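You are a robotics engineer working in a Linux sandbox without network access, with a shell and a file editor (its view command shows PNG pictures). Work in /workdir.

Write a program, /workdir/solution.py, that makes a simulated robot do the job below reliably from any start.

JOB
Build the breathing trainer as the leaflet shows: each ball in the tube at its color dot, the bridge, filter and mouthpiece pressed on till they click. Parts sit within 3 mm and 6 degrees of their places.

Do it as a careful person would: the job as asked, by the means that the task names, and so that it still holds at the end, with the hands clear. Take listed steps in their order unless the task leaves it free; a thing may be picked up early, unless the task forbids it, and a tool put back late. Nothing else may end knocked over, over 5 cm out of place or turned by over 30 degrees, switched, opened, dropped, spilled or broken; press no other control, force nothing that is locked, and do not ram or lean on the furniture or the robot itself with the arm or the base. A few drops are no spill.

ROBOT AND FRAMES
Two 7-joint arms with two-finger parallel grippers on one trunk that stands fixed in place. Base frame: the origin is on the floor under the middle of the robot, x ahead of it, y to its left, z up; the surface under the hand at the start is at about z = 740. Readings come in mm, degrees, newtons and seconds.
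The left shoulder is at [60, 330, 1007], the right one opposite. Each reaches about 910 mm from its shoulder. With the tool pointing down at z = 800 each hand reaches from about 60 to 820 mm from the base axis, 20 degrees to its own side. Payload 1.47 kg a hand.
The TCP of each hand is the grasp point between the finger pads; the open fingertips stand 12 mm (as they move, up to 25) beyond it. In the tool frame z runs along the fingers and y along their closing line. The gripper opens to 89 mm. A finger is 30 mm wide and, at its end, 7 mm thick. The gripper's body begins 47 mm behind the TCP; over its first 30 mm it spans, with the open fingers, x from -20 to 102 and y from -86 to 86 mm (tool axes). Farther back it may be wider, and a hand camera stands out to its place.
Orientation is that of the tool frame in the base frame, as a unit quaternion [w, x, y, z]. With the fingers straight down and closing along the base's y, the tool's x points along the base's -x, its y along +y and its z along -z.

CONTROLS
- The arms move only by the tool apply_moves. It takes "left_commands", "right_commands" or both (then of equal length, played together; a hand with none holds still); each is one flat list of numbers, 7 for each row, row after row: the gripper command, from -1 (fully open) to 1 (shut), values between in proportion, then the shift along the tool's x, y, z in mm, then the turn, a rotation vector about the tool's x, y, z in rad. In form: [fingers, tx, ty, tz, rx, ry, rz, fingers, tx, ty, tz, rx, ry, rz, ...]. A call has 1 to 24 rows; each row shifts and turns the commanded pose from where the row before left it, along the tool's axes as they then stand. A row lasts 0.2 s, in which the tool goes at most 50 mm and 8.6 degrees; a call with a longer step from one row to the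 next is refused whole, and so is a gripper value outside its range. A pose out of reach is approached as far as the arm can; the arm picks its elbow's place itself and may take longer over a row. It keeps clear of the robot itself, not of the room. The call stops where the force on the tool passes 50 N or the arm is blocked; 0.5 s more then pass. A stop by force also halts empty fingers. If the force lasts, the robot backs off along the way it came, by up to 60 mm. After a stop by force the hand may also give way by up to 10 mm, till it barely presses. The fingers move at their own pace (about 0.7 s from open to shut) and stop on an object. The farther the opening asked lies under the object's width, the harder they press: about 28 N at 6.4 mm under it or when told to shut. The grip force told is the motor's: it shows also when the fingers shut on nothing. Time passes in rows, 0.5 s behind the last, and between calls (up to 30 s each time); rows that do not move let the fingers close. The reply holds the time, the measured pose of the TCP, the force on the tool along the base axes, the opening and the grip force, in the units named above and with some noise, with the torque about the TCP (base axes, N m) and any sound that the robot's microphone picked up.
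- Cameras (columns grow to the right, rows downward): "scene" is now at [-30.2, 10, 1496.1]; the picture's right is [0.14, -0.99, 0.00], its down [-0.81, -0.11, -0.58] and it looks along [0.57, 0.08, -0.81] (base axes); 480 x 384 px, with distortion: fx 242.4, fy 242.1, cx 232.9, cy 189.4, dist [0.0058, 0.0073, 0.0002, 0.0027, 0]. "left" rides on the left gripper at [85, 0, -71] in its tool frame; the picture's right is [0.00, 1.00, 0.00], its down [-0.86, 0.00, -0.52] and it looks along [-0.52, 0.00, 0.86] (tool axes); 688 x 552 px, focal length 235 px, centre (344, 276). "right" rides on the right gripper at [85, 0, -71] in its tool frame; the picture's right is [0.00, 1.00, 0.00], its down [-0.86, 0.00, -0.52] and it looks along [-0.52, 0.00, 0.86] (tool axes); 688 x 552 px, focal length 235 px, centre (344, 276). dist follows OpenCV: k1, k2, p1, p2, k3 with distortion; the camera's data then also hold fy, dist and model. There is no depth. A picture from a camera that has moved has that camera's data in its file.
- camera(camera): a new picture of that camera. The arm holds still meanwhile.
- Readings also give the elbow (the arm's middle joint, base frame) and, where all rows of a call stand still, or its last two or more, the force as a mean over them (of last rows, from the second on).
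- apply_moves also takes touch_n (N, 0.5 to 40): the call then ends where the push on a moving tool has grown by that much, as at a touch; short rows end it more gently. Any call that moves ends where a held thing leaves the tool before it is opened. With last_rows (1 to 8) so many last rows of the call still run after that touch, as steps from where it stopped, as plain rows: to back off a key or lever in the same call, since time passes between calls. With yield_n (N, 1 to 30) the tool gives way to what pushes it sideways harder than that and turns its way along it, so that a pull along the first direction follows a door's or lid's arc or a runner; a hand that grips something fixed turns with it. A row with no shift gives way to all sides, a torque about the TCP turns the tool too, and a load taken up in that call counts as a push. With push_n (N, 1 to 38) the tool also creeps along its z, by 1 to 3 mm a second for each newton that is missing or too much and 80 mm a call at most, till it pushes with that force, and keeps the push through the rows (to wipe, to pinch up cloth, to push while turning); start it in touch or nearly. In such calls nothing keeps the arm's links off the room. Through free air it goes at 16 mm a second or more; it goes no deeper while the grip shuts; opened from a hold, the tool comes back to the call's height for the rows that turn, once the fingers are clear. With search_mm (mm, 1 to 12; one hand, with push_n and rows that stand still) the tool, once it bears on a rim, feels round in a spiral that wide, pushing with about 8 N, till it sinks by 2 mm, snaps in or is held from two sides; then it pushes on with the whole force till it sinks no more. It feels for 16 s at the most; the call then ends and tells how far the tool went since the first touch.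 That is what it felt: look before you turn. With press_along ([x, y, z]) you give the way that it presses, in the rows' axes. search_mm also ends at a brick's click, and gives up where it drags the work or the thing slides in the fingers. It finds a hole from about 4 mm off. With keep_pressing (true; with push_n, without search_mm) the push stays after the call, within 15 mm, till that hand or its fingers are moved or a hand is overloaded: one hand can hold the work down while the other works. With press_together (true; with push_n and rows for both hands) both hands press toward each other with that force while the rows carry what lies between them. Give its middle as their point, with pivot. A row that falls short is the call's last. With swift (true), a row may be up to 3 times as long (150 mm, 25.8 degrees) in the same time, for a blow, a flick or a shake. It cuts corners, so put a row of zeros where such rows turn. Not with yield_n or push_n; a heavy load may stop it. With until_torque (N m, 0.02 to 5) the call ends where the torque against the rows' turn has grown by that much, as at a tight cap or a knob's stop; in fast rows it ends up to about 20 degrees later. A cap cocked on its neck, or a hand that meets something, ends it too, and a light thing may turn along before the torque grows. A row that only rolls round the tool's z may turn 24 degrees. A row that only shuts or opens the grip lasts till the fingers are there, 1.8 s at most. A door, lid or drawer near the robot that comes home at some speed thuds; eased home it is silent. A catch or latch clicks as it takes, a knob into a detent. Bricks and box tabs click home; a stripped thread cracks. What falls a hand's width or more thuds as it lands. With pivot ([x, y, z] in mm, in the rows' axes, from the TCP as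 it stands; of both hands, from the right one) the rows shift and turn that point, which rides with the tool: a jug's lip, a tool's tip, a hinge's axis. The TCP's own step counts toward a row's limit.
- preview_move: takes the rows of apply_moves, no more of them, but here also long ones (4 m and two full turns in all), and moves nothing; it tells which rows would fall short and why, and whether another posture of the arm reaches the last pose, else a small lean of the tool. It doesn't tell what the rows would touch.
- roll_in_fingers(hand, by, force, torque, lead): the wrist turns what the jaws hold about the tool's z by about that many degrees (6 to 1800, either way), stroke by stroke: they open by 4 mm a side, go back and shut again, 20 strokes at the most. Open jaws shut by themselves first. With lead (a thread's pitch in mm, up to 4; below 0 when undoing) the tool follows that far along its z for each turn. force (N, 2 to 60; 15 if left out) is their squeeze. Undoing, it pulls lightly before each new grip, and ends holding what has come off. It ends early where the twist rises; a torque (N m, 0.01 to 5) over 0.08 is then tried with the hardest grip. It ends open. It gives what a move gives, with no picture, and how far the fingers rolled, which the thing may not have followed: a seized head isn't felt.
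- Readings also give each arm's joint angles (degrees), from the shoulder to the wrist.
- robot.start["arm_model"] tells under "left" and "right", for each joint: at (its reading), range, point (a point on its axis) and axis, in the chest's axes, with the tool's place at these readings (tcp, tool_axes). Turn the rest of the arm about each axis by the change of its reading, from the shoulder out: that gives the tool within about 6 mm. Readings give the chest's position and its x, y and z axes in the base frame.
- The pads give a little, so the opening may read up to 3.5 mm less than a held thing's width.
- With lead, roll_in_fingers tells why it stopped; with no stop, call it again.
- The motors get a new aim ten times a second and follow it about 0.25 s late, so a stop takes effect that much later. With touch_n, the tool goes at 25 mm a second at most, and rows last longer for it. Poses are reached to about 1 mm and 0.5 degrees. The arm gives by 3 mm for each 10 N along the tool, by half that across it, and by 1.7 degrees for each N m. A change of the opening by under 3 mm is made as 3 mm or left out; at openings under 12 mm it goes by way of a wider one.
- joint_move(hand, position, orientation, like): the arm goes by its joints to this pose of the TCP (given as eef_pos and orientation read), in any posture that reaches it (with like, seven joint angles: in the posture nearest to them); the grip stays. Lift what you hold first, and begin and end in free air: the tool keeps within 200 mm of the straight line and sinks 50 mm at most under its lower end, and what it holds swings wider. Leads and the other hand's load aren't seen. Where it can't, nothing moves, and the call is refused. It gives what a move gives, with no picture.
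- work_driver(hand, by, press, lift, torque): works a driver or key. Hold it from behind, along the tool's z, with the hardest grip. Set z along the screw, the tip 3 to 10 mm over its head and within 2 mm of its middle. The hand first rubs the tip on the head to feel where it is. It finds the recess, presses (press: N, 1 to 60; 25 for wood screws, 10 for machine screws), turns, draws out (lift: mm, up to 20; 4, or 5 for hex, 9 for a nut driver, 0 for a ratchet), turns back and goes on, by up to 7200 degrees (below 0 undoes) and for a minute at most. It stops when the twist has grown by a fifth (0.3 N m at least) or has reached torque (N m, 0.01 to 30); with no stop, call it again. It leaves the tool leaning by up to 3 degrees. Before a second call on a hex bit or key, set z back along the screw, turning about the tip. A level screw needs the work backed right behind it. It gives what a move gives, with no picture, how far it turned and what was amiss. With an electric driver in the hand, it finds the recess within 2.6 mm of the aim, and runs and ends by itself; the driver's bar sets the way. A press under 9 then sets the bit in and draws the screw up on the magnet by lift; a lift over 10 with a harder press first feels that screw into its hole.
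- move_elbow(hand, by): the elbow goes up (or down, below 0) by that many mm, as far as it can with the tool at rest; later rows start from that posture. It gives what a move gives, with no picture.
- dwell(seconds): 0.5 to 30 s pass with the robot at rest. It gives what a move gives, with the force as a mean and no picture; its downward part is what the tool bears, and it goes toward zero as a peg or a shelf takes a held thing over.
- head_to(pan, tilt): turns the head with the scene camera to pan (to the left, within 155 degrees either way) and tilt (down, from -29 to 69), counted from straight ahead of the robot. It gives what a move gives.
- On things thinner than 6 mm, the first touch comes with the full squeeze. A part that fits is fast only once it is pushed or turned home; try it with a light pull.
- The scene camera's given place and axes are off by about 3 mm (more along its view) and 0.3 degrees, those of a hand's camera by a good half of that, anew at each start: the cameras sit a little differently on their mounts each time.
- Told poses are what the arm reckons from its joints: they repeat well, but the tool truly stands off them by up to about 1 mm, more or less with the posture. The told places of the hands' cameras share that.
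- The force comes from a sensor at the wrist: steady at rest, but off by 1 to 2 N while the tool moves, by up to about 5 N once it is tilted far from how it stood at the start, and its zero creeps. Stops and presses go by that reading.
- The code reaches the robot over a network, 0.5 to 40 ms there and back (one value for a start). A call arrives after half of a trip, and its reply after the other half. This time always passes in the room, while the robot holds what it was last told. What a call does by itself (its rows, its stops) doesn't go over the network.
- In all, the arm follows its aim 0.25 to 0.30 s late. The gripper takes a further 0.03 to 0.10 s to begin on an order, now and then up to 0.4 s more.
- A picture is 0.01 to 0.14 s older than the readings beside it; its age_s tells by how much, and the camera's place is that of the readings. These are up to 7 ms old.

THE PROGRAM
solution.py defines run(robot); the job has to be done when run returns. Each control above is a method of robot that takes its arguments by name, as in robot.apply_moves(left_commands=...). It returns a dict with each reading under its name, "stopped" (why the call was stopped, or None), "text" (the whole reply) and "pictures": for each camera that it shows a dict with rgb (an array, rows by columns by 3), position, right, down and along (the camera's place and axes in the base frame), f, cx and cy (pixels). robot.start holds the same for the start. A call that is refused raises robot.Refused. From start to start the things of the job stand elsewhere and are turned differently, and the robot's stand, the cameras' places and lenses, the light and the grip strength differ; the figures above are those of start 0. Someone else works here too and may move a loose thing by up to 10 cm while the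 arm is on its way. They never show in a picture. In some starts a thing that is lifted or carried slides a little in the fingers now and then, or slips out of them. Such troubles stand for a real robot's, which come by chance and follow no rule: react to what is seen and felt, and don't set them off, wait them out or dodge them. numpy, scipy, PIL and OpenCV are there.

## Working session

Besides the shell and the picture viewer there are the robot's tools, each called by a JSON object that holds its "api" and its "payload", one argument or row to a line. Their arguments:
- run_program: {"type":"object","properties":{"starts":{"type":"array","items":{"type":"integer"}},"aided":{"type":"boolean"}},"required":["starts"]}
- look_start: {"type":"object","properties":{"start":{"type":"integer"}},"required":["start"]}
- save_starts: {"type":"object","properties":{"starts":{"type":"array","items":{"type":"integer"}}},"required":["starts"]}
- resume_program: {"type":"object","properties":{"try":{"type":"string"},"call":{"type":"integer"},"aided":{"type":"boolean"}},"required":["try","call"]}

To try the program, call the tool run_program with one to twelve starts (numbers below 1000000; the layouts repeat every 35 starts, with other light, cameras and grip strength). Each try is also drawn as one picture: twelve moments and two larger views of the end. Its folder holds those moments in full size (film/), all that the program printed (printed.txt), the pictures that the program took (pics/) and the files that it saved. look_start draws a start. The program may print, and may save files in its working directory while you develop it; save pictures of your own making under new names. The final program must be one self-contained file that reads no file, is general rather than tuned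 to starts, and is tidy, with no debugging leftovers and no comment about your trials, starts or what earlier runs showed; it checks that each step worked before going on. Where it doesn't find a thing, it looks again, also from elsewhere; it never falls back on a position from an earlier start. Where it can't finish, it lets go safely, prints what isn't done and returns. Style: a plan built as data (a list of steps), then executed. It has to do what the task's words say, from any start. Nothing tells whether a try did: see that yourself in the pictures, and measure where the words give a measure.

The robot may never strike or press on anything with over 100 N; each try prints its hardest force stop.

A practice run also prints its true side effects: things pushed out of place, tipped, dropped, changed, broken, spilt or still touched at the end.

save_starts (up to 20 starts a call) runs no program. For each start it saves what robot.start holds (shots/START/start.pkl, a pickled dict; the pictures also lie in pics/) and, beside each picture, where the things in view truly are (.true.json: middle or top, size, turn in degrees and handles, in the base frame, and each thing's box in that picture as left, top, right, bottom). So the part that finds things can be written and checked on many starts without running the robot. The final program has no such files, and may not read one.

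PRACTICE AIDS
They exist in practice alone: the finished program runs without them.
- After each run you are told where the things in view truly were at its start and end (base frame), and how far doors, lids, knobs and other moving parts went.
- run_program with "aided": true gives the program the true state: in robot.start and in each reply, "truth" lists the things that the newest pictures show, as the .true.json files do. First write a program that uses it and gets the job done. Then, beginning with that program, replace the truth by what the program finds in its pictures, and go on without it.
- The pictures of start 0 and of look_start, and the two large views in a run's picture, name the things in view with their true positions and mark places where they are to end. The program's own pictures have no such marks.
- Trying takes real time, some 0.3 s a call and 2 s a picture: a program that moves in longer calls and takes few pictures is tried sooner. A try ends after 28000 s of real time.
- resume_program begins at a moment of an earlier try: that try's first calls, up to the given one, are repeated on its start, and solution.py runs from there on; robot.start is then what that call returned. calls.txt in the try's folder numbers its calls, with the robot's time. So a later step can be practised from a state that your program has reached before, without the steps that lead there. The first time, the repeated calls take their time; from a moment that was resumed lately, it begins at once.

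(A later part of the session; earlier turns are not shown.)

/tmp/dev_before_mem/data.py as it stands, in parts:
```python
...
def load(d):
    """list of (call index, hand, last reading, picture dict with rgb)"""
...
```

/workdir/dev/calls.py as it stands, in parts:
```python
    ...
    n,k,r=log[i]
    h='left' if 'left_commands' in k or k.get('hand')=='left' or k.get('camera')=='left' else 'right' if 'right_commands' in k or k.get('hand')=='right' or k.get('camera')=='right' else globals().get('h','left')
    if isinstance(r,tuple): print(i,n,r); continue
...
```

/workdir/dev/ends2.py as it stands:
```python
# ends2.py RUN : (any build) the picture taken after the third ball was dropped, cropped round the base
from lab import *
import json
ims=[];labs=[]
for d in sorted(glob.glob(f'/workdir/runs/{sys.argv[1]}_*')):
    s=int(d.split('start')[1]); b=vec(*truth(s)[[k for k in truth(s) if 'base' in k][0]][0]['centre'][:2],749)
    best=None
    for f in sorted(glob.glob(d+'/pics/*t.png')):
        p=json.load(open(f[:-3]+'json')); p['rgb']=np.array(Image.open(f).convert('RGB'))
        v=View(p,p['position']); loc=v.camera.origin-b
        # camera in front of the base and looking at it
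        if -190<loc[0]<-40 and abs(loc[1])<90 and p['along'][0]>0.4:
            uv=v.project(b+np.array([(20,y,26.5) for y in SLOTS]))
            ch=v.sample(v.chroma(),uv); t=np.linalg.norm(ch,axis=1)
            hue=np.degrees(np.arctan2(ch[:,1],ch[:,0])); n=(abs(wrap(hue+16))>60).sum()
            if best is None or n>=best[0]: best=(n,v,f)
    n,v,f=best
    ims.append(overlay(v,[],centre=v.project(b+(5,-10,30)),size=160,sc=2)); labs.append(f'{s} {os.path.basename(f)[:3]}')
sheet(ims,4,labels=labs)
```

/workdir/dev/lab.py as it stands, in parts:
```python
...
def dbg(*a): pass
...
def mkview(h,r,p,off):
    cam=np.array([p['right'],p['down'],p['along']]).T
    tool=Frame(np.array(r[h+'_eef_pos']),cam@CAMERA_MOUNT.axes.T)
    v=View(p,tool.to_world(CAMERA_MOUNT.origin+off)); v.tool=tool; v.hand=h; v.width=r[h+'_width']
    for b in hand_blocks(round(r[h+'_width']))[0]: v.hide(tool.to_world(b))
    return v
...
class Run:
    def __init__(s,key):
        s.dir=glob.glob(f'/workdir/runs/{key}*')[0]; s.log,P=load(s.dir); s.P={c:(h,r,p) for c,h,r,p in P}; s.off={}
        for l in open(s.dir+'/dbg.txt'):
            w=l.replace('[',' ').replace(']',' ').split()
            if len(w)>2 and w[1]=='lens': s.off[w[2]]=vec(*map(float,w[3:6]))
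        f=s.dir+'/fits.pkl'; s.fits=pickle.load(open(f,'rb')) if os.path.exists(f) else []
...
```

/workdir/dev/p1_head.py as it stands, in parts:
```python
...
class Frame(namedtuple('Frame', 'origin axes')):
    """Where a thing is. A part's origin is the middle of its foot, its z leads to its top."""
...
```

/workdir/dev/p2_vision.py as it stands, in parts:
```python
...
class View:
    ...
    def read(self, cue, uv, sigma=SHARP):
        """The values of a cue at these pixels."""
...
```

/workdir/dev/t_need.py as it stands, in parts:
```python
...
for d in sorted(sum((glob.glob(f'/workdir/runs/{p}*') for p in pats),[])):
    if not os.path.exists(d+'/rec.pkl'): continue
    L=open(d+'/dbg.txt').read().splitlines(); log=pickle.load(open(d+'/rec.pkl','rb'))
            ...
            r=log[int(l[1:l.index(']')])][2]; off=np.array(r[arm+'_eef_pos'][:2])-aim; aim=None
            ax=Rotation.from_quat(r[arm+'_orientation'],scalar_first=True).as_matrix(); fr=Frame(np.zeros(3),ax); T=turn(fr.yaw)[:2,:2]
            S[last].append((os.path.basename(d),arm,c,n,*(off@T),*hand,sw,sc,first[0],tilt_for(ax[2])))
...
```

{"api": "run_program", "payload": {
  "starts": [490,491,494,495,496,499,502,503,508,513,517,519]
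}}

```text
start 490: the program ran to its end; ended at 483 s after 357 calls; force stops 0; side effects: none; picture: runs/042_start490/film.png
truly, at the start (base frame, mm): air tube middle [621.0, 177.0, 801.0], turned 4.0 degrees; float ball middle [449.0, -146.0, 760.0], turned -169.0 degrees; air tube middle [520.0, 240.0, 801.0], turned -90.0 degrees; float ball middle [441.0, 233.0, 760.0], turned 74.0 degrees; air tube middle [504.0, 161.0, 801.0], turned 31.0 degrees; float ball middle [356.0, -40.0, 760.0], turned -176.0 degrees; top bridge middle [414.0, 82.0, 759.0], turned 82.0 degrees; air filter middle [519.0, -105.0, 768.0], turned 35.0 degrees; hose mouthpiece middle [590.0, -151.0, 762.0], turned -86.0 degrees; trainer base middle [508.0, 20.0, 809.0], turned -90.0 degrees; trainer kit board middle [490.0, 20.0, 750.0], turned -90.0 degrees
truly, at the end (base frame, mm): air tube middle [530.0, 2.0, 817.0], turned 19.0 degrees; air tube middle [531.0, -32.0, 817.0], turned -88.0 degrees; air tube middle [530.0, 36.0, 817.0], turned 58.0 degrees; float ball middle [531.0, -31.0, 776.0], turned -115.0 degrees; top bridge middle [530.0, 19.0, 873.0], turned 91.0 degrees; air filter middle [485.0, 70.0, 785.0], turned -69.0 degrees; hose mouthpiece middle [485.0, 70.0, 834.0], turned 91.0 degrees; day cup middle [560.0, -374.0, 755.0], turned -90.0 degrees; day cup middle [560.0, -447.0, 755.0], turned -90.0 degrees; day cup middle [560.0, -520.0, 755.0], turned -90.0 degrees; day cup middle [630.0, -353.0, 755.0], turned -90.0 degrees; day cup middle [630.0, -425.0, 755.0], turned -90.0 degrees; day cup middle [630.0, -497.0, 755.0], turned -90.0 degrees

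start 491: the program ran to its end; ended at 462 s after 349 calls; force stops 0; side effects: none; picture: runs/042_start491/film.png
truly, at the start (base frame, mm): air tube middle [454.0, 241.0, 801.0], turned -141.0 degrees; float ball middle [215.0, -108.0, 751.0], turned 139.0 degrees; air tube middle [402.0, 323.0, 801.0], turned -161.0 degrees; float ball middle [340.0, 332.0, 760.0], turned 158.0 degrees; air tube middle [379.0, 244.0, 801.0], turned -8.0 degrees; float ball middle [240.0, -6.0, 751.0], turned -37.0 degrees; top bridge middle [310.0, 120.0, 759.0], turned 81.0 degrees; air filter middle [405.0, -20.0, 768.0], turned -90.0 degrees; hose mouthpiece middle [500.0, -52.0, 762.0], turned 55.0 degrees; trainer base middle [408.0, 120.0, 809.0], turned -90.0 degrees; breathing trainer leaflet middle [706.0, 42.0, 873.0], turned -105.0 degrees; trainer kit board middle [390.0, 120.0, 750.0], turned -90.0 degrees; day cup middle [530.0, -253.0, 755.0], turned -90.0 degrees; day cup middle [460.0, -274.0, 755.0], turned -90.0 degrees
truly, at the end (base frame, mm): air tube middle [430.0, 104.0, 817.0], turned -140.0 degrees; float ball middle [430.0, 139.0, 776.0], turned 153.0 degrees; air tube middle [430.0, 70.0, 817.0], turned -162.0 degrees; float ball middle [430.0, 105.0, 776.0], turned 127.0 degrees; air tube middle [430.0, 138.0, 817.0], turned 22.0 degrees; top bridge middle [430.0, 121.0, 873.0], turned 90.0 degrees; air filter middle [386.0, 172.0, 785.0], turned 166.0 degrees; hose mouthpiece middle [386.0, 173.0, 833.0], turned -89.0 degrees; day cup middle [460.0, -347.0, 755.0], turned -90.0 degrees; day cup middle [460.0, -420.0, 755.0], turned -90.0 degrees; day cup middle [460.0, -274.0, 755.0], turned -90.0 degrees; day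 cup middle [530.0, -325.0, 755.0], turned -90.0 degrees; day cup middle [530.0, -397.0, 755.0], turned -90.0 degrees; day cup middle [530.0, -253.0, 755.0], turned -90.0 degrees; trainer base middle [410.0, 121.0, 809.0], turned -90.0 degrees; timer battery middle [610.0, -313.0, 769.0], turned -90.0 degrees

start 494: the program ran to its end; ended at 491 s after 362 calls; force stops 0; side effects: none; picture: runs/042_start494/film.png
truly, at the start (base frame, mm): air tube middle [490.0, 251.0, 801.0], turned 17.0 degrees; float ball middle [285.0, -132.0, 760.0], turned -136.0 degrees; air tube middle [420.0, 340.0, 801.0], turned -90.0 degrees; float ball middle [240.0, 289.0, 751.0], turned -154.0 degrees; air tube middle [375.0, 270.0, 801.0], turned -90.0 degrees; float ball middle [241.0, -45.0, 751.0], turned 1.0 degrees; top bridge middle [300.0, 172.0, 759.0], turned 71.0 degrees; air filter middle [374.0, 0.0, 768.0], turned -90.0 degrees; hose mouthpiece middle [427.0, -96.0, 762.0], turned -57.0 degrees; breathing trainer leaflet middle [725.0, 76.0, 873.0], turned -77.0 degrees; trainer base middle [408.0, 120.0, 809.0], turned -90.0 degrees; trainer kit board middle [390.0, 120.0, 750.0], turned -90.0 degrees; day cup middle [530.0, -253.0, 755.0], turned -90.0 degrees; timer battery middle [610.0, -267.0, 769.0], turned -90.0 degrees; day cup middle [460.0, -274.0, 755.0], turned -90.0 degrees; battery block middle [610.0, -290.0, 749.0], turned -90.0 degrees
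truly, at the end (base frame, mm): air tube middle [430.0, 137.0, 817.0], turned 32.0 degrees; air tube middle [430.0, 69.0, 817.0], turned -90.0 degrees; air tube middle [430.0, 103.0, 817.0], turned -81.0 degrees; top bridge middle [429.0, 120.0, 873.0], turned 90.0 degrees; air filter middle [386.0, 171.0, 785.0], turned -162.0 degrees; hose mouthpiece middle [386.0, 172.0, 834.0], turned 90.0 degrees; day cup middle [460.0, -347.0, 755.0], turned -90.0 degrees; day cup middle [460.0, -420.0, 755.0], turned -90.0 degrees; day cup middle [460.0, -274.0, 755.0], turned -90.0 degrees; day cup middle [530.0, -325.0, 755.0], turned -90.0 degrees; day cup middle [530.0, -397.0, 755.0], turned -90.0 degrees; day cup middle [530.0, -253.0, 755.0], turned -90.0 degrees; trainer base middle [409.0, 120.0, 809.0], turned -90.0 degrees; timer battery middle [610.0, -313.0, 769.0], turned -90.0 degrees; trainer kit board middle [390.0, 120.0, 750.0], turned -90.0 degrees; day cup middle [603.0, -400.0, 755.0], turned -90.0 degrees

start 495: the program ran to its end; ended at 444 s after 341 calls; force stops 0; side effects: none; picture: runs/042_start495/film.png
truly, at the start (base frame, mm): air tube middle [480.0, 218.0, 801.0], turned 146.0 degrees; float ball middle [342.0, -111.0, 760.0], turned 162.0 degrees; air tube middle [420.0, 290.0, 801.0], turned -90.0 degrees; float ball middle [328.0, 241.0, 760.0], turned 21.0 degrees; air tube middle [375.0, 220.0, 801.0], turned -90.0 degrees; float ball middle [335.0, -53.0, 760.0], turned -99.0 degrees; top bridge middle [275.0, 64.0, 759.0], turned 123.0 degrees; air filter middle [401.0, -61.0, 768.0], turned -100.0 degrees; hose mouthpiece middle [533.0, -193.0, 759.0], turned -106.0 degrees; trainer base middle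 [408.0, 70.0, 809.0], turned -90.0 degrees; trainer kit board middle [390.0, 70.0, 750.0], turned -90.0 degrees; day cup middle [530.0, -303.0, 755.0], turned -90.0 degrees; breathing trainer leaflet middle [769.0, 68.0, 873.0], turned -82.0 degrees; day cup middle [460.0, -324.0, 755.0], turned -90.0 degrees; timer battery middle [610.0, -317.0, 769.0], turned -90.0 degrees; battery block middle [610.0, -340.0, 749.0], turned -90.0 degrees
truly, at the end (base frame, mm): air tube middle [428.0, 54.0, 817.0], turned 161.0 degrees; float ball middle [429.0, 89.0, 776.0], turned 172.0 degrees; air tube middle [428.0, 20.0, 817.0], turned -90.0 degrees; float ball middle [429.0, 53.0, 776.0], turned -84.0 degrees; air tube middle [428.0, 88.0, 817.0], turned -60.0 degrees; float ball middle [429.0, 22.0, 776.0], turned 8.0 degrees; top bridge middle [429.0, 71.0, 873.0], turned 90.0 degrees; air filter middle [385.0, 122.0, 785.0], turned 140.0 degrees; hose mouthpiece middle [385.0, 122.0, 834.0], turned -88.0 degrees; day cup middle [460.0, -324.0, 755.0], turned -90.0 degrees; day cup middle [460.0, -397.0, 755.0], turned -90.0 degrees; day cup middle [460.0, -470.0, 755.0], turned -90.0 degrees; day cup middle [530.0, -375.0, 755.0], turned -90.0 degrees; day cup middle [530.0, -303.0, 755.0], turned -90.0 degrees; day cup middle [530.0, -447.0, 755.0], turned -90.0 degrees; timer battery middle [610.0, -363.0, 769.0], turned -90.0 degrees

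start 496: the program ran to its end; ended at 467 s after 347 calls; force stops 0; side effects: none; picture: runs/042_start496/film.png
truly, at the start (base frame, mm): air tube middle [518.0, 192.0, 801.0], turned 93.0 degrees; float ball middle [241.0, -141.0, 751.0], turned -9.0 degrees; air tube middle [420.0, 240.0, 801.0], turned -90.0 degrees; float ball middle [348.0, 223.0, 760.0], turned -176.0 degrees; air tube middle [375.0, 170.0, 801.0], turned -90.0 degrees; float ball middle [350.0, -120.0, 760.0], turned -94.0 degrees; top bridge middle [283.0, 103.0, 759.0], turned 52.0 degrees; air filter middle [405.0, -120.0, 768.0], turned -90.0 degrees; hose mouthpiece middle [466.0, -234.0, 761.0], turned 164.0 degrees; trainer base middle [408.0, 20.0, 809.0], turned -90.0 degrees; trainer kit board middle [390.0, 20.0, 750.0], turned -90.0 degrees; breathing trainer leaflet middle [734.0, 149.0, 873.0], turned -75.0 degrees
truly, at the end (base frame, mm): air tube middle [430.0, 3.0, 817.0], turned 108.0 degrees; air tube middle [431.0, -31.0, 818.0], turned -90.0 degrees; air tube middle [430.0, 37.0, 817.0], turned -56.0 degrees; top bridge middle [430.0, 20.0, 873.0], turned 90.0 degrees; air filter middle [386.0, 71.0, 785.0], turned 166.0 degrees; hose mouthpiece middle [386.0, 72.0, 834.0], turned -90.0 degrees; day cup middle [460.0, -374.0, 755.0], turned -90.0 degrees; day cup middle [460.0, -447.0, 755.0], turned -90.0 degrees; day cup middle [530.0, -353.0, 755.0], turned -90.0 degrees; day cup middle [530.0, -425.0, 755.0], turned -90.0 degrees; day cup middle [460.0, -520.0, 755.0], turned -90.0 degrees; day cup middle [530.0, -497.0, 755.0], turned -90.0 degrees; timer battery middle [610.0, -367.0, 769.0], turned -90.0 degrees; timer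 battery middle [610.0, -413.0, 769.0], turned -90.0 degrees; battery block middle [610.0, -390.0, 749.0], turned -90.0 degrees; day cup middle [603.0, -500.0, 755.0], turned -90.0 degrees

start 499: the program ran to its end; ended at 580 s after 425 calls; force stops 0; side effects: none; picture: runs/042_start499/film.png
truly, at the start (base frame, mm): air tube middle [543.0, 196.0, 801.0], turned 63.0 degrees; float ball middle [314.0, -117.0, 760.0], turned 20.0 degrees; air tube middle [441.0, 329.0, 801.0], turned 154.0 degrees; float ball middle [374.0, 295.0, 760.0], turned -102.0 degrees; air tube middle [407.0, 226.0, 801.0], turned -180.0 degrees; float ball middle [331.0, -37.0, 760.0], turned 17.0 degrees; top bridge middle [329.0, 61.0, 759.0], turned 141.0 degrees; air filter middle [440.0, -61.0, 768.0], turned 93.0 degrees; hose mouthpiece middle [522.0, -186.0, 753.0], turned -173.0 degrees; trainer base middle [458.0, 120.0, 809.0], turned -90.0 degrees; trainer kit board middle [440.0, 120.0, 750.0], turned -90.0 degrees; day cup middle [510.0, -274.0, 755.0], turned -90.0 degrees; day cup middle [580.0, -253.0, 755.0], turned -90.0 degrees; day cup middle [510.0, -347.0, 755.0], turned -90.0 degrees; breathing trainer leaflet middle [773.0, 140.0, 873.0], turned -81.0 degrees; day cup middle [580.0, -325.0, 755.0], turned -90.0 degrees
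truly, at the end (base frame, mm): air tube middle [479.0, 69.0, 817.0], turned -127.0 degrees; float ball middle [479.0, 137.0, 776.0], turned 124.0 degrees; air tube middle [480.0, 103.0, 817.0], turned 155.0 degrees; float ball middle [479.0, 104.0, 776.0], turned 153.0 degrees; air tube middle [479.0, 137.0, 818.0], turned -150.0 degrees; float ball middle [480.0, 68.0, 776.0], turned 17.0 degrees; top bridge middle [479.0, 120.0, 873.0], turned 90.0 degrees; air filter middle [436.0, 171.0, 785.0], turned 135.0 degrees; hose mouthpiece middle [436.0, 172.0, 834.0], turned 89.0 degrees; day cup middle [510.0, -347.0, 755.0], turned -90.0 degrees; day cup middle [510.0, -420.0, 755.0], turned -90.0 degrees; day cup middle [510.0, -274.0, 755.0], turned -90.0 degrees; day cup middle [580.0, -325.0, 755.0], turned -90.0 degrees; day cup middle [580.0, -397.0, 755.0], turned -90.0 degrees; trainer base middle [459.0, 120.0, 809.0], turned -90.0 degrees; day cup middle [580.0, -253.0, 755.0], turned -90.0 degrees
tube at the red dot: the left arm stopped in row 14 (left hand): the held thing left the tool; the commanded pose is now the measured one

start 502: the program ran to its end; ended at 450 s after 348 calls; force stops 0; side effects: none; picture: runs/042_start502/film.png
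truly, at the start (base frame, mm): air tube middle [454.0, 136.0, 801.0], turned 56.0 degrees; float ball middle [402.0, -227.0, 760.0], turned 98.0 degrees; air tube middle [420.0, 240.0, 801.0], turned -90.0 degrees; float ball middle [320.0, 220.0, 760.0], turned -90.0 degrees; air tube middle [400.0, 168.0, 801.0], turned 78.0 degrees; float ball middle [275.0, -101.0, 760.0], turned 6.0 degrees; top bridge middle [297.0, 79.0, 759.0], turned 119.0 degrees; air filter middle [403.0, -162.0, 768.0], turned 170.0 degrees; hose mouthpiece middle [488.0, -197.0, 762.0], turned 124.0 degrees; trainer base middle [408.0, 20.0, 809.0], turned -90.0 degrees; trainer kit board middle [390.0, 20.0, 750.0], turned -90.0 degrees; day cup middle [530.0, -353.0, 755.0], turned -90.0 degrees; day cup middle [460.0, -374.0, 755.0], turned -90.0 degrees; timer battery middle [610.0, -367.0, 769.0], turned -90.0 degrees; day cup middle [530.0, -425.0, 755.0], turned -90.0 degrees; battery block middle [610.0, -390.0, 749.0], turned -90.0 degrees
truly, at the end (base frame, mm): air tube middle [430.0, 37.0, 817.0], turned 55.0 degrees; air tube middle [429.0, -31.0, 817.0], turned -90.0 degrees; float ball middle [430.0, 3.0, 776.0], turned -151.0 degrees; air tube middle [430.0, 3.0, 817.0], turned 93.0 degrees; top bridge middle [429.0, 20.0, 873.0], turned 90.0 degrees; air filter middle [385.0, 71.0, 785.0], turned -145.0 degrees; hose mouthpiece middle [386.0, 73.0, 833.0], turned -91.0 degrees; day cup middle [460.0, -374.0, 755.0], turned -90.0 degrees; day cup middle [460.0, -447.0, 755.0], turned -90.0 degrees; day cup middle [530.0, -353.0, 755.0], turned -90.0 degrees; day cup middle [530.0, -425.0, 755.0], turned -90.0 degrees; day cup middle [460.0, -520.0, 755.0],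 turned -90.0 degrees; day cup middle [530.0, -497.0, 755.0], turned -90.0 degrees; timer battery middle [610.0, -367.0, 769.0], turned -90.0 degrees; timer battery middle [610.0, -413.0, 769.0], turned -90.0 degrees; battery block middle [610.0, -390.0, 749.0], turned -90.0 degrees

start 503: the program ran to its end; ended at 530 s after 390 calls; force stops 0; side effects: none; picture: runs/042_start503/film.png
truly, at the start (base frame, mm): air tube middle [587.0, 203.0, 801.0], turned 141.0 degrees; float ball middle [341.0, -86.0, 751.0], turned 29.0 degrees; air tube middle [520.0, 290.0, 801.0], turned -90.0 degrees; float ball middle [473.0, 299.0, 760.0], turned 14.0 degrees; air tube middle [500.0, 244.0, 801.0], turned 16.0 degrees; float ball middle [357.0, 30.0, 760.0], turned -35.0 degrees; top bridge middle [414.0, 157.0, 759.0], turned -73.0 degrees; air filter middle [505.0, -70.0, 768.0], turned -90.0 degrees; hose mouthpiece middle [561.0, -91.0, 762.0], turned -166.0 degrees; trainer base middle [508.0, 70.0, 809.0], turned -90.0 degrees; trainer kit board middle [490.0, 70.0, 750.0], turned -90.0 degrees; day cup middle [560.0, -324.0, 755.0], turned -90.0 degrees; day cup middle [630.0, -303.0, 755.0], turned -90.0 degrees; timer battery middle [710.0, -317.0, 769.0], turned -90.0 degrees; day cup middle [560.0, -397.0, 755.0], turned -90.0 degrees; day cup middle [630.0, -375.0, 755.0], turned -90.0 degrees
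truly, at the end (base frame, mm): air tube middle [531.0, 87.0, 817.0], turned 156.0 degrees; air tube middle [530.0, 19.0, 817.0], turned -91.0 degrees; air tube middle [530.0, 53.0, 817.0], turned 14.0 degrees; top bridge middle [530.0, 70.0, 873.0], turned -91.0 degrees; air filter middle [487.0, 122.0, 785.0], turned -90.0 degrees; hose mouthpiece middle [487.0, 123.0, 833.0], turned -90.0 degrees; day cup middle [560.0, -324.0, 755.0], turned -90.0 degrees; day cup middle [560.0, -397.0, 755.0], turned -90.0 degrees; day cup middle [560.0, -470.0, 755.0], turned -90.0 degrees; day cup middle [630.0, -375.0, 755.0], turned -90.0 degrees; day cup middle [630.0, -303.0, 755.0], turned -90.0 degrees; day cup middle [630.0, -447.0, 755.0], turned -90.0 degrees; trainer base middle [510.0, 71.0, 809.0], turned -91.0 degrees; trainer kit board middle [490.0, 70.0, 750.0], turned -90.0 degrees
standing parts up: the mouthpiece is not where it was

start 508: the program ran to its end; ended at 442 s after 340 calls; force stops 0; side effects: none; picture: runs/042_start508/film.png
truly, at the start (base frame, mm): air tube middle [536.0, 89.0, 801.0], turned 142.0 degrees; float ball middle [410.0, -253.0, 760.0], turned -40.0 degrees; air tube middle [470.0, 190.0, 801.0], turned -90.0 degrees; float ball middle [337.0, 160.0, 760.0], turned 58.0 degrees; air tube middle [442.0, 101.0, 801.0], turned -88.0 degrees; float ball middle [256.0, -114.0, 751.0], turned -173.0 degrees; top bridge middle [355.0, -10.0, 759.0], turned -90.0 degrees; air filter middle [432.0, -147.0, 768.0], turned -168.0 degrees; hose mouthpiece middle [528.0, -196.0, 761.0], turned -174.0 degrees; trainer base middle [458.0, -30.0, 809.0], turned -90.0 degrees; trainer kit board middle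 [440.0, -30.0, 750.0], turned -90.0 degrees; breathing trainer leaflet middle [745.0, -154.0, 873.0], turned -87.0 degrees; day cup middle [510.0, -424.0, 755.0], turned -90.0 degrees; day cup middle [580.0, -403.0, 755.0], turned -90.0 degrees
truly, at the end (base frame, mm): air tube middle [480.0, -47.0, 817.0], turned 157.0 degrees; air tube middle [480.0, -81.0, 817.0], turned -76.0 degrees; float ball middle [480.0, -47.0, 776.0], turned 42.0 degrees; air tube middle [481.0, -13.0, 818.0], turned -60.0 degrees; float ball middle [480.0, -81.0, 776.0], turned -143.0 degrees; top bridge middle [480.0, -30.0, 873.0], turned -90.0 degrees; air filter middle [436.0, 21.0, 785.0], turned -165.0 degrees; hose mouthpiece middle [436.0, 22.0, 833.0], turned -87.0 degrees; day cup middle [510.0, -424.0, 755.0], turned -90.0 degrees; day cup middle [510.0, -497.0, 755.0], turned -90.0 degrees; day cup middle [580.0, -403.0, 755.0], turned -90.0 degrees; day cup middle [580.0, -475.0, 755.0], turned -90.0 degrees; day cup middle [510.0, -570.0, 755.0], turned -90.0 degrees; day cup middle [580.0, -547.0, 755.0], turned -90.0 degrees; timer battery middle [660.0, -417.0, 769.0], turned -90.0 degrees; timer battery middle [660.0, -463.0, 769.0], turned -90.0 degrees

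start 513: the program ran to its end; ended at 552 s after 429 calls; force stops 0; side effects: none; picture: runs/042_start513/film.png
truly, at the start (base frame, mm): air tube middle [486.0, 136.0, 801.0], turned 106.0 degrees; float ball middle [262.0, -253.0, 751.0], turned 163.0 degrees; air tube middle [420.0, 240.0, 801.0], turned -90.0 degrees; float ball middle [291.0, 202.0, 760.0], turned -47.0 degrees; air tube middle [375.0, 170.0, 801.0], turned -90.0 degrees; float ball middle [314.0, -89.0, 760.0], turned 72.0 degrees; top bridge middle [303.0, 66.0, 759.0], turned 72.0 degrees; air filter middle [405.0, -120.0, 768.0], turned -90.0 degrees; hose mouthpiece middle [521.0, -167.0, 761.0], turned -85.0 degrees; trainer base middle [408.0, 20.0, 809.0], turned -90.0 degrees; trainer kit board middle [390.0, 20.0, 750.0], turned -90.0 degrees; breathing trainer leaflet middle [733.0, -63.0, 873.0], turned -105.0 degrees
truly, at the end (base frame, mm): air tube middle [429.0, 38.0, 817.0], turned 137.0 degrees; air tube middle [430.0, -30.0, 817.0], turned -89.0 degrees; air tube middle [429.0, 4.0, 817.0], turned -75.0 degrees; top bridge middle [429.0, 21.0, 873.0], turned 91.0 degrees; air filter middle [384.0, 72.0, 785.0], turned -90.0 degrees; hose mouthpiece middle [384.0, 74.0, 833.0], turned 94.0 degrees; day cup middle [460.0, -374.0, 755.0], turned -90.0 degrees; day cup middle [460.0, -447.0, 755.0], turned -90.0 degrees; day cup middle [530.0, -353.0, 755.0], turned -90.0 degrees; day cup middle [530.0, -425.0, 755.0], turned -90.0 degrees; day cup middle [460.0, -520.0, 755.0], turned -90.0 degrees; day cup middle [530.0, -497.0, 755.0], turned -90.0 degrees; timer battery middle [610.0, -367.0, 769.0], turned -90.0 degrees; timer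 battery middle [610.0, -413.0, 769.0], turned -90.0 degrees; battery block middle [610.0, -390.0, 749.0], turned -90.0 degrees; day cup middle [603.0, -500.0, 755.0], turned -90.0 degrees
standing parts up: the right arm stopped in row 8 (right hand): the held thing left the tool; the commanded pose is now the measured one

start 517: the program ran to its end; ended at 521 s after 393 calls; force stops 0; side effects: none; picture: runs/042_start517/film.png
truly, at the start (base frame, mm): air tube middle [629.0, 68.0, 754.0], turned 90.0 degrees; float ball middle [329.0, -203.0, 760.0], turned 145.0 degrees; air tube middle [449.0, 176.0, 801.0], turned -30.0 degrees; float ball middle [406.0, 189.0, 760.0], turned 98.0 degrees; air tube middle [425.0, 120.0, 801.0], turned -90.0 degrees; float ball middle [292.0, -70.0, 751.0], turned -165.0 degrees; top bridge middle [355.0, -10.0, 759.0], turned -90.0 degrees; air filter middle [455.0, -170.0, 768.0], turned -90.0 degrees; hose mouthpiece middle [505.0, -196.0, 762.0], turned 115.0 degrees; trainer base middle [458.0, -30.0, 809.0], turned -90.0 degrees; trainer kit board middle [440.0, -30.0, 750.0], turned -90.0 degrees; breathing trainer leaflet middle [788.0, -123.0, 873.0], turned -110.0 degrees; day cup middle [510.0, -424.0, 755.0], turned -90.0 degrees; day cup middle [580.0, -403.0, 755.0], turned -90.0 degrees; timer battery middle [660.0, -417.0, 769.0], turned -90.0 degrees
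truly, at the end (base frame, mm): air tube middle [479.0, -48.0, 817.0], turned -16.0 degrees; float ball middle [479.0, -15.0, 776.0], turned -141.0 degrees; air tube middle [479.0, -82.0, 817.0], turned -16.0 degrees; float ball middle [479.0, -48.0, 776.0], turned 52.0 degrees; air tube middle [479.0, -14.0, 817.0], turned -61.0 degrees; float ball middle [479.0, -83.0, 776.0], turned -166.0 degrees; top bridge middle [479.0, -31.0, 873.0], turned -91.0 degrees; air filter middle [436.0, 21.0, 785.0], turned -139.0 degrees; hose mouthpiece middle [436.0, 22.0, 833.0], turned -90.0 degrees; day cup middle [510.0, -424.0, 755.0], turned -90.0 degrees; day cup middle [510.0, -497.0, 755.0], turned -90.0 degrees; day cup middle [580.0, -403.0, 755.0], turned -90.0 degrees; day cup middle [580.0, -475.0, 755.0], turned -90.0 degrees; day cup middle [510.0, -570.0, 755.0], turned -90.0 degrees; day cup middle [580.0, -547.0, 755.0], turned -90.0 degrees; timer battery middle [660.0, -417.0, 769.0], turned -90.0 degrees

start 519: the program ran to its end; ended at 509 s after 378 calls; force stops 0; side effects: none; picture: runs/042_start519/film.png
truly, at the start (base frame, mm): air tube middle [670.0, 129.0, 801.0], turned 104.0 degrees; float ball middle [513.0, -221.0, 760.0], turned 82.0 degrees; air tube middle [620.0, 240.0, 801.0], turned -90.0 degrees; float ball middle [528.0, 258.0, 760.0], turned 143.0 degrees; air tube middle [575.0, 170.0, 801.0], turned -90.0 degrees; float ball middle [490.0, -148.0, 760.0], turned 56.0 degrees; top bridge middle [505.0, 40.0, 759.0], turned -90.0 degrees; air filter middle [605.0, -120.0, 768.0], turned -90.0 degrees; hose mouthpiece middle [689.0, -265.0, 753.0], turned -83.0 degrees; trainer base middle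 [608.0, 20.0, 809.0], turned -90.0 degrees; trainer kit board middle [590.0, 20.0, 750.0], turned -90.0 degrees; day cup middle [660.0, -374.0, 755.0], turned -90.0 degrees
truly, at the end (base frame, mm): air tube middle [630.0, 37.0, 817.0], turned 135.0 degrees; air tube middle [630.0, -30.0, 817.0], turned -90.0 degrees; air tube middle [629.0, 3.0, 817.0], turned -76.0 degrees; top bridge middle [630.0, 20.0, 873.0], turned -90.0 degrees; air filter middle [586.0, 72.0, 785.0], turned 105.0 degrees; hose mouthpiece middle [586.0, 72.0, 834.0], turned -89.0 degrees; day cup middle [660.0, -374.0, 755.0], turned -90.0 degrees; day cup middle [660.0, -447.0, 755.0], turned -90.0 degrees
```

```bash
cd /workdir; cmp solution.py dev/final_v3.py; dev/py dev/ends2.py 042; python -c "
from PIL import Image; print(Image.open('/tmp/m.png').size)"
```

```text
(1280, 960)
```

View /tmp/m.png

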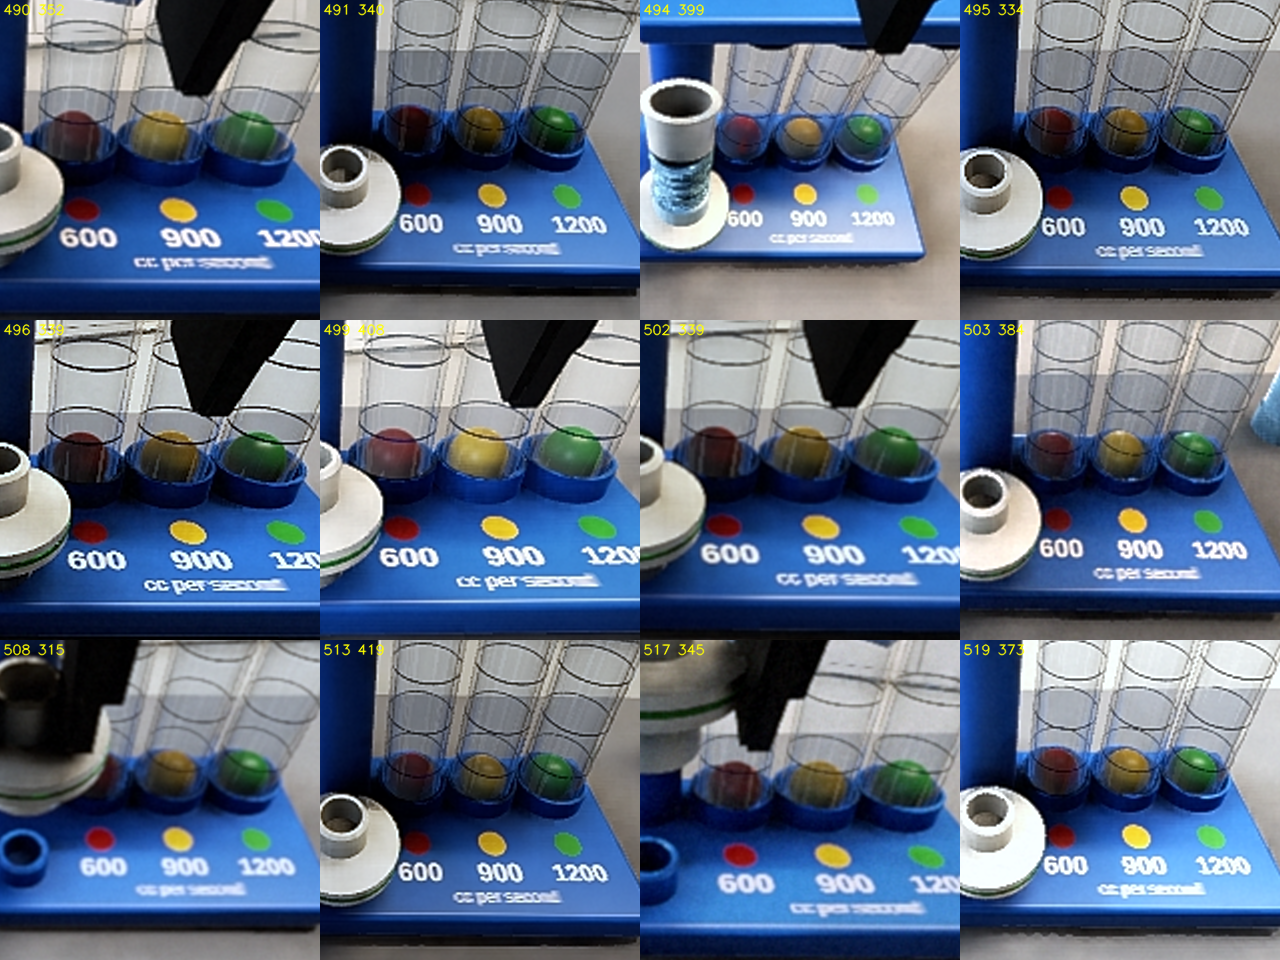

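```bash
cd /workdir; cat > /tmp/mo.py <<'E'
from lab import *
for d in sorted(glob.glob('/workdir/runs/041_start*')):
    L=open(d+'/dbg.txt').read().splitlines(); log=pickle.load(open(d+'/rec.pkl','rb'))
    i=max(k for k,l in enumerate(L) if ' thread ' in l); c0=int(L[i][1:L[i].index(']')])
    j=next(k for k in range(i,len(L)) if ' eased ' in L[k]); c1=int(L[j][1:L[j].index(']')])
    h='left' if 'left_commands' in log[c0][1] else 'right'
    R=lambda c:log[c][2]
    p0=np.array(R(c0-1)[h+'_eef_pos']); q=lambda c:Rotation.from_quat(R(c)[h+'_orientation'],scalar_first=True)
    yaw=Frame(p0,q(c0).as_matrix()).yaw
    snap=next(c for c in range(c0,c1+1) if 'snap' in R(c)['text'])
    f=lambda c:(np.round(np.array(R(c)[h+'_eef_pos'])-p0,1)[:2].tolist(),np.round((q(c)*q(c0-1).inv()).as_rotvec(degrees=True),1)[:2].tolist())
    print(d[-3:],h,round(yaw),'pre',f(snap-1),R(snap-1)[h+'_force'],'snap',f(snap),'end',f(c1),[l.split(']',1)[1].strip() for l in L if 'edges' in l][-1])
E
dev/py /tmp/mo.py; python - <<'E'
import pickle
log=pickle.load(open('/workdir/runs/037_start718/rec.pkl','rb'))
for n,k,r in log[::-1]:
    t=[x for x in r.get('truth',[]) if 'mouth' in x['name']] if isinstance(r,dict) else []
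    if t: print(t[0]); break
E
```

```text
466 right -92 pre ([-0.6, 0.8], [0.2, -0.3]) [-2.5, -2.4, 16.5] snap ([-0.8, 0.5], [0.3, -0.3]) end ([-0.8, 0.2], [0.3, -0.2]) edges [ 0.03 -0.28 -0.33] 1.29 0.44
475 right -89 pre ([0.2, 1.5], [0.2, -0.2]) [-3.6, -1.9, 26.6] snap ([0.4, 1.2], [0.6, -0.2]) end ([0.6, 1.3], [0.3, 0.0]) edges [0.19 0.22 0.53] -0.22 0.45
476 right -89 pre ([-0.5, 2.2], [0.2, -0.2]) [-2.3, -2.8, 25.0] snap ([-0.5, 2.2], [0.4, -0.2]) end ([-0.1, 2.5], [0.2, 0.1]) edges [-0.18 -0.41 -0.71] 1.45 0.45
479 right -93 pre ([0.8, 0.9], [0.2, -0.2]) [-3.1, -1.9, 22.3] snap ([0.7, 1.0], [0.3, -0.3]) end ([0.8, 0.5], [0.3, -0.0]) edges [ 0.11 -0.39 -0.24] -1.7 0.45
480 right -90 pre ([0.0, 0.7], [0.0, -0.2]) [-2.5, -2.3, 17.5] snap ([-0.3, 0.3], [0.2, -0.4]) end ([-0.4, 0.5], [0.2, -0.3]) edges [-0.16 -1.44 -0.8 ] 0.76 0.46
483 right -89 pre ([0.0, 0.6], [0.1, -0.4]) [-3.2, -2.2, 25.6] snap ([-0.5, -0.2], [0.4, -0.6]) end ([-0.3, 0.0], [0.1, -0.2]) edges [0.46 0.55 0.11] 0.27 0.45
486 right -88 pre ([0.3, 0.5], [0.6, 0.1]) [-2.6, -2.0, 22.8] snap ([0.0, 1.1], [0.8, -0.1]) end ([0.2, 1.2], [0.6, 0.3]) edges [ 0.3  -0.66 -0.91] 1.41 0.44
487 right -91 pre ([0.7, 0.7], [0.5, 0.3]) [-2.5, -2.8, 19.9] snap ([0.7, 0.5], [0.7, 0.2]) end ([1.0, 1.0], [0.3, 0.3]) edges [ 0.27  0.21 -0.9 ] -1.06 0.46
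{'name': 'hose mouthpiece', 'centre': [436.0, 21.0, 833.0], 'size': [27.0, 27.0, 85.0], 'yaw': -91.0, 'tilt': 2, 'foot_top_z': [790.0, 876.0]}
```

```bash
cd /workdir; cmp solution.py dev/final_v3.py && echo same
```

```text
same
```

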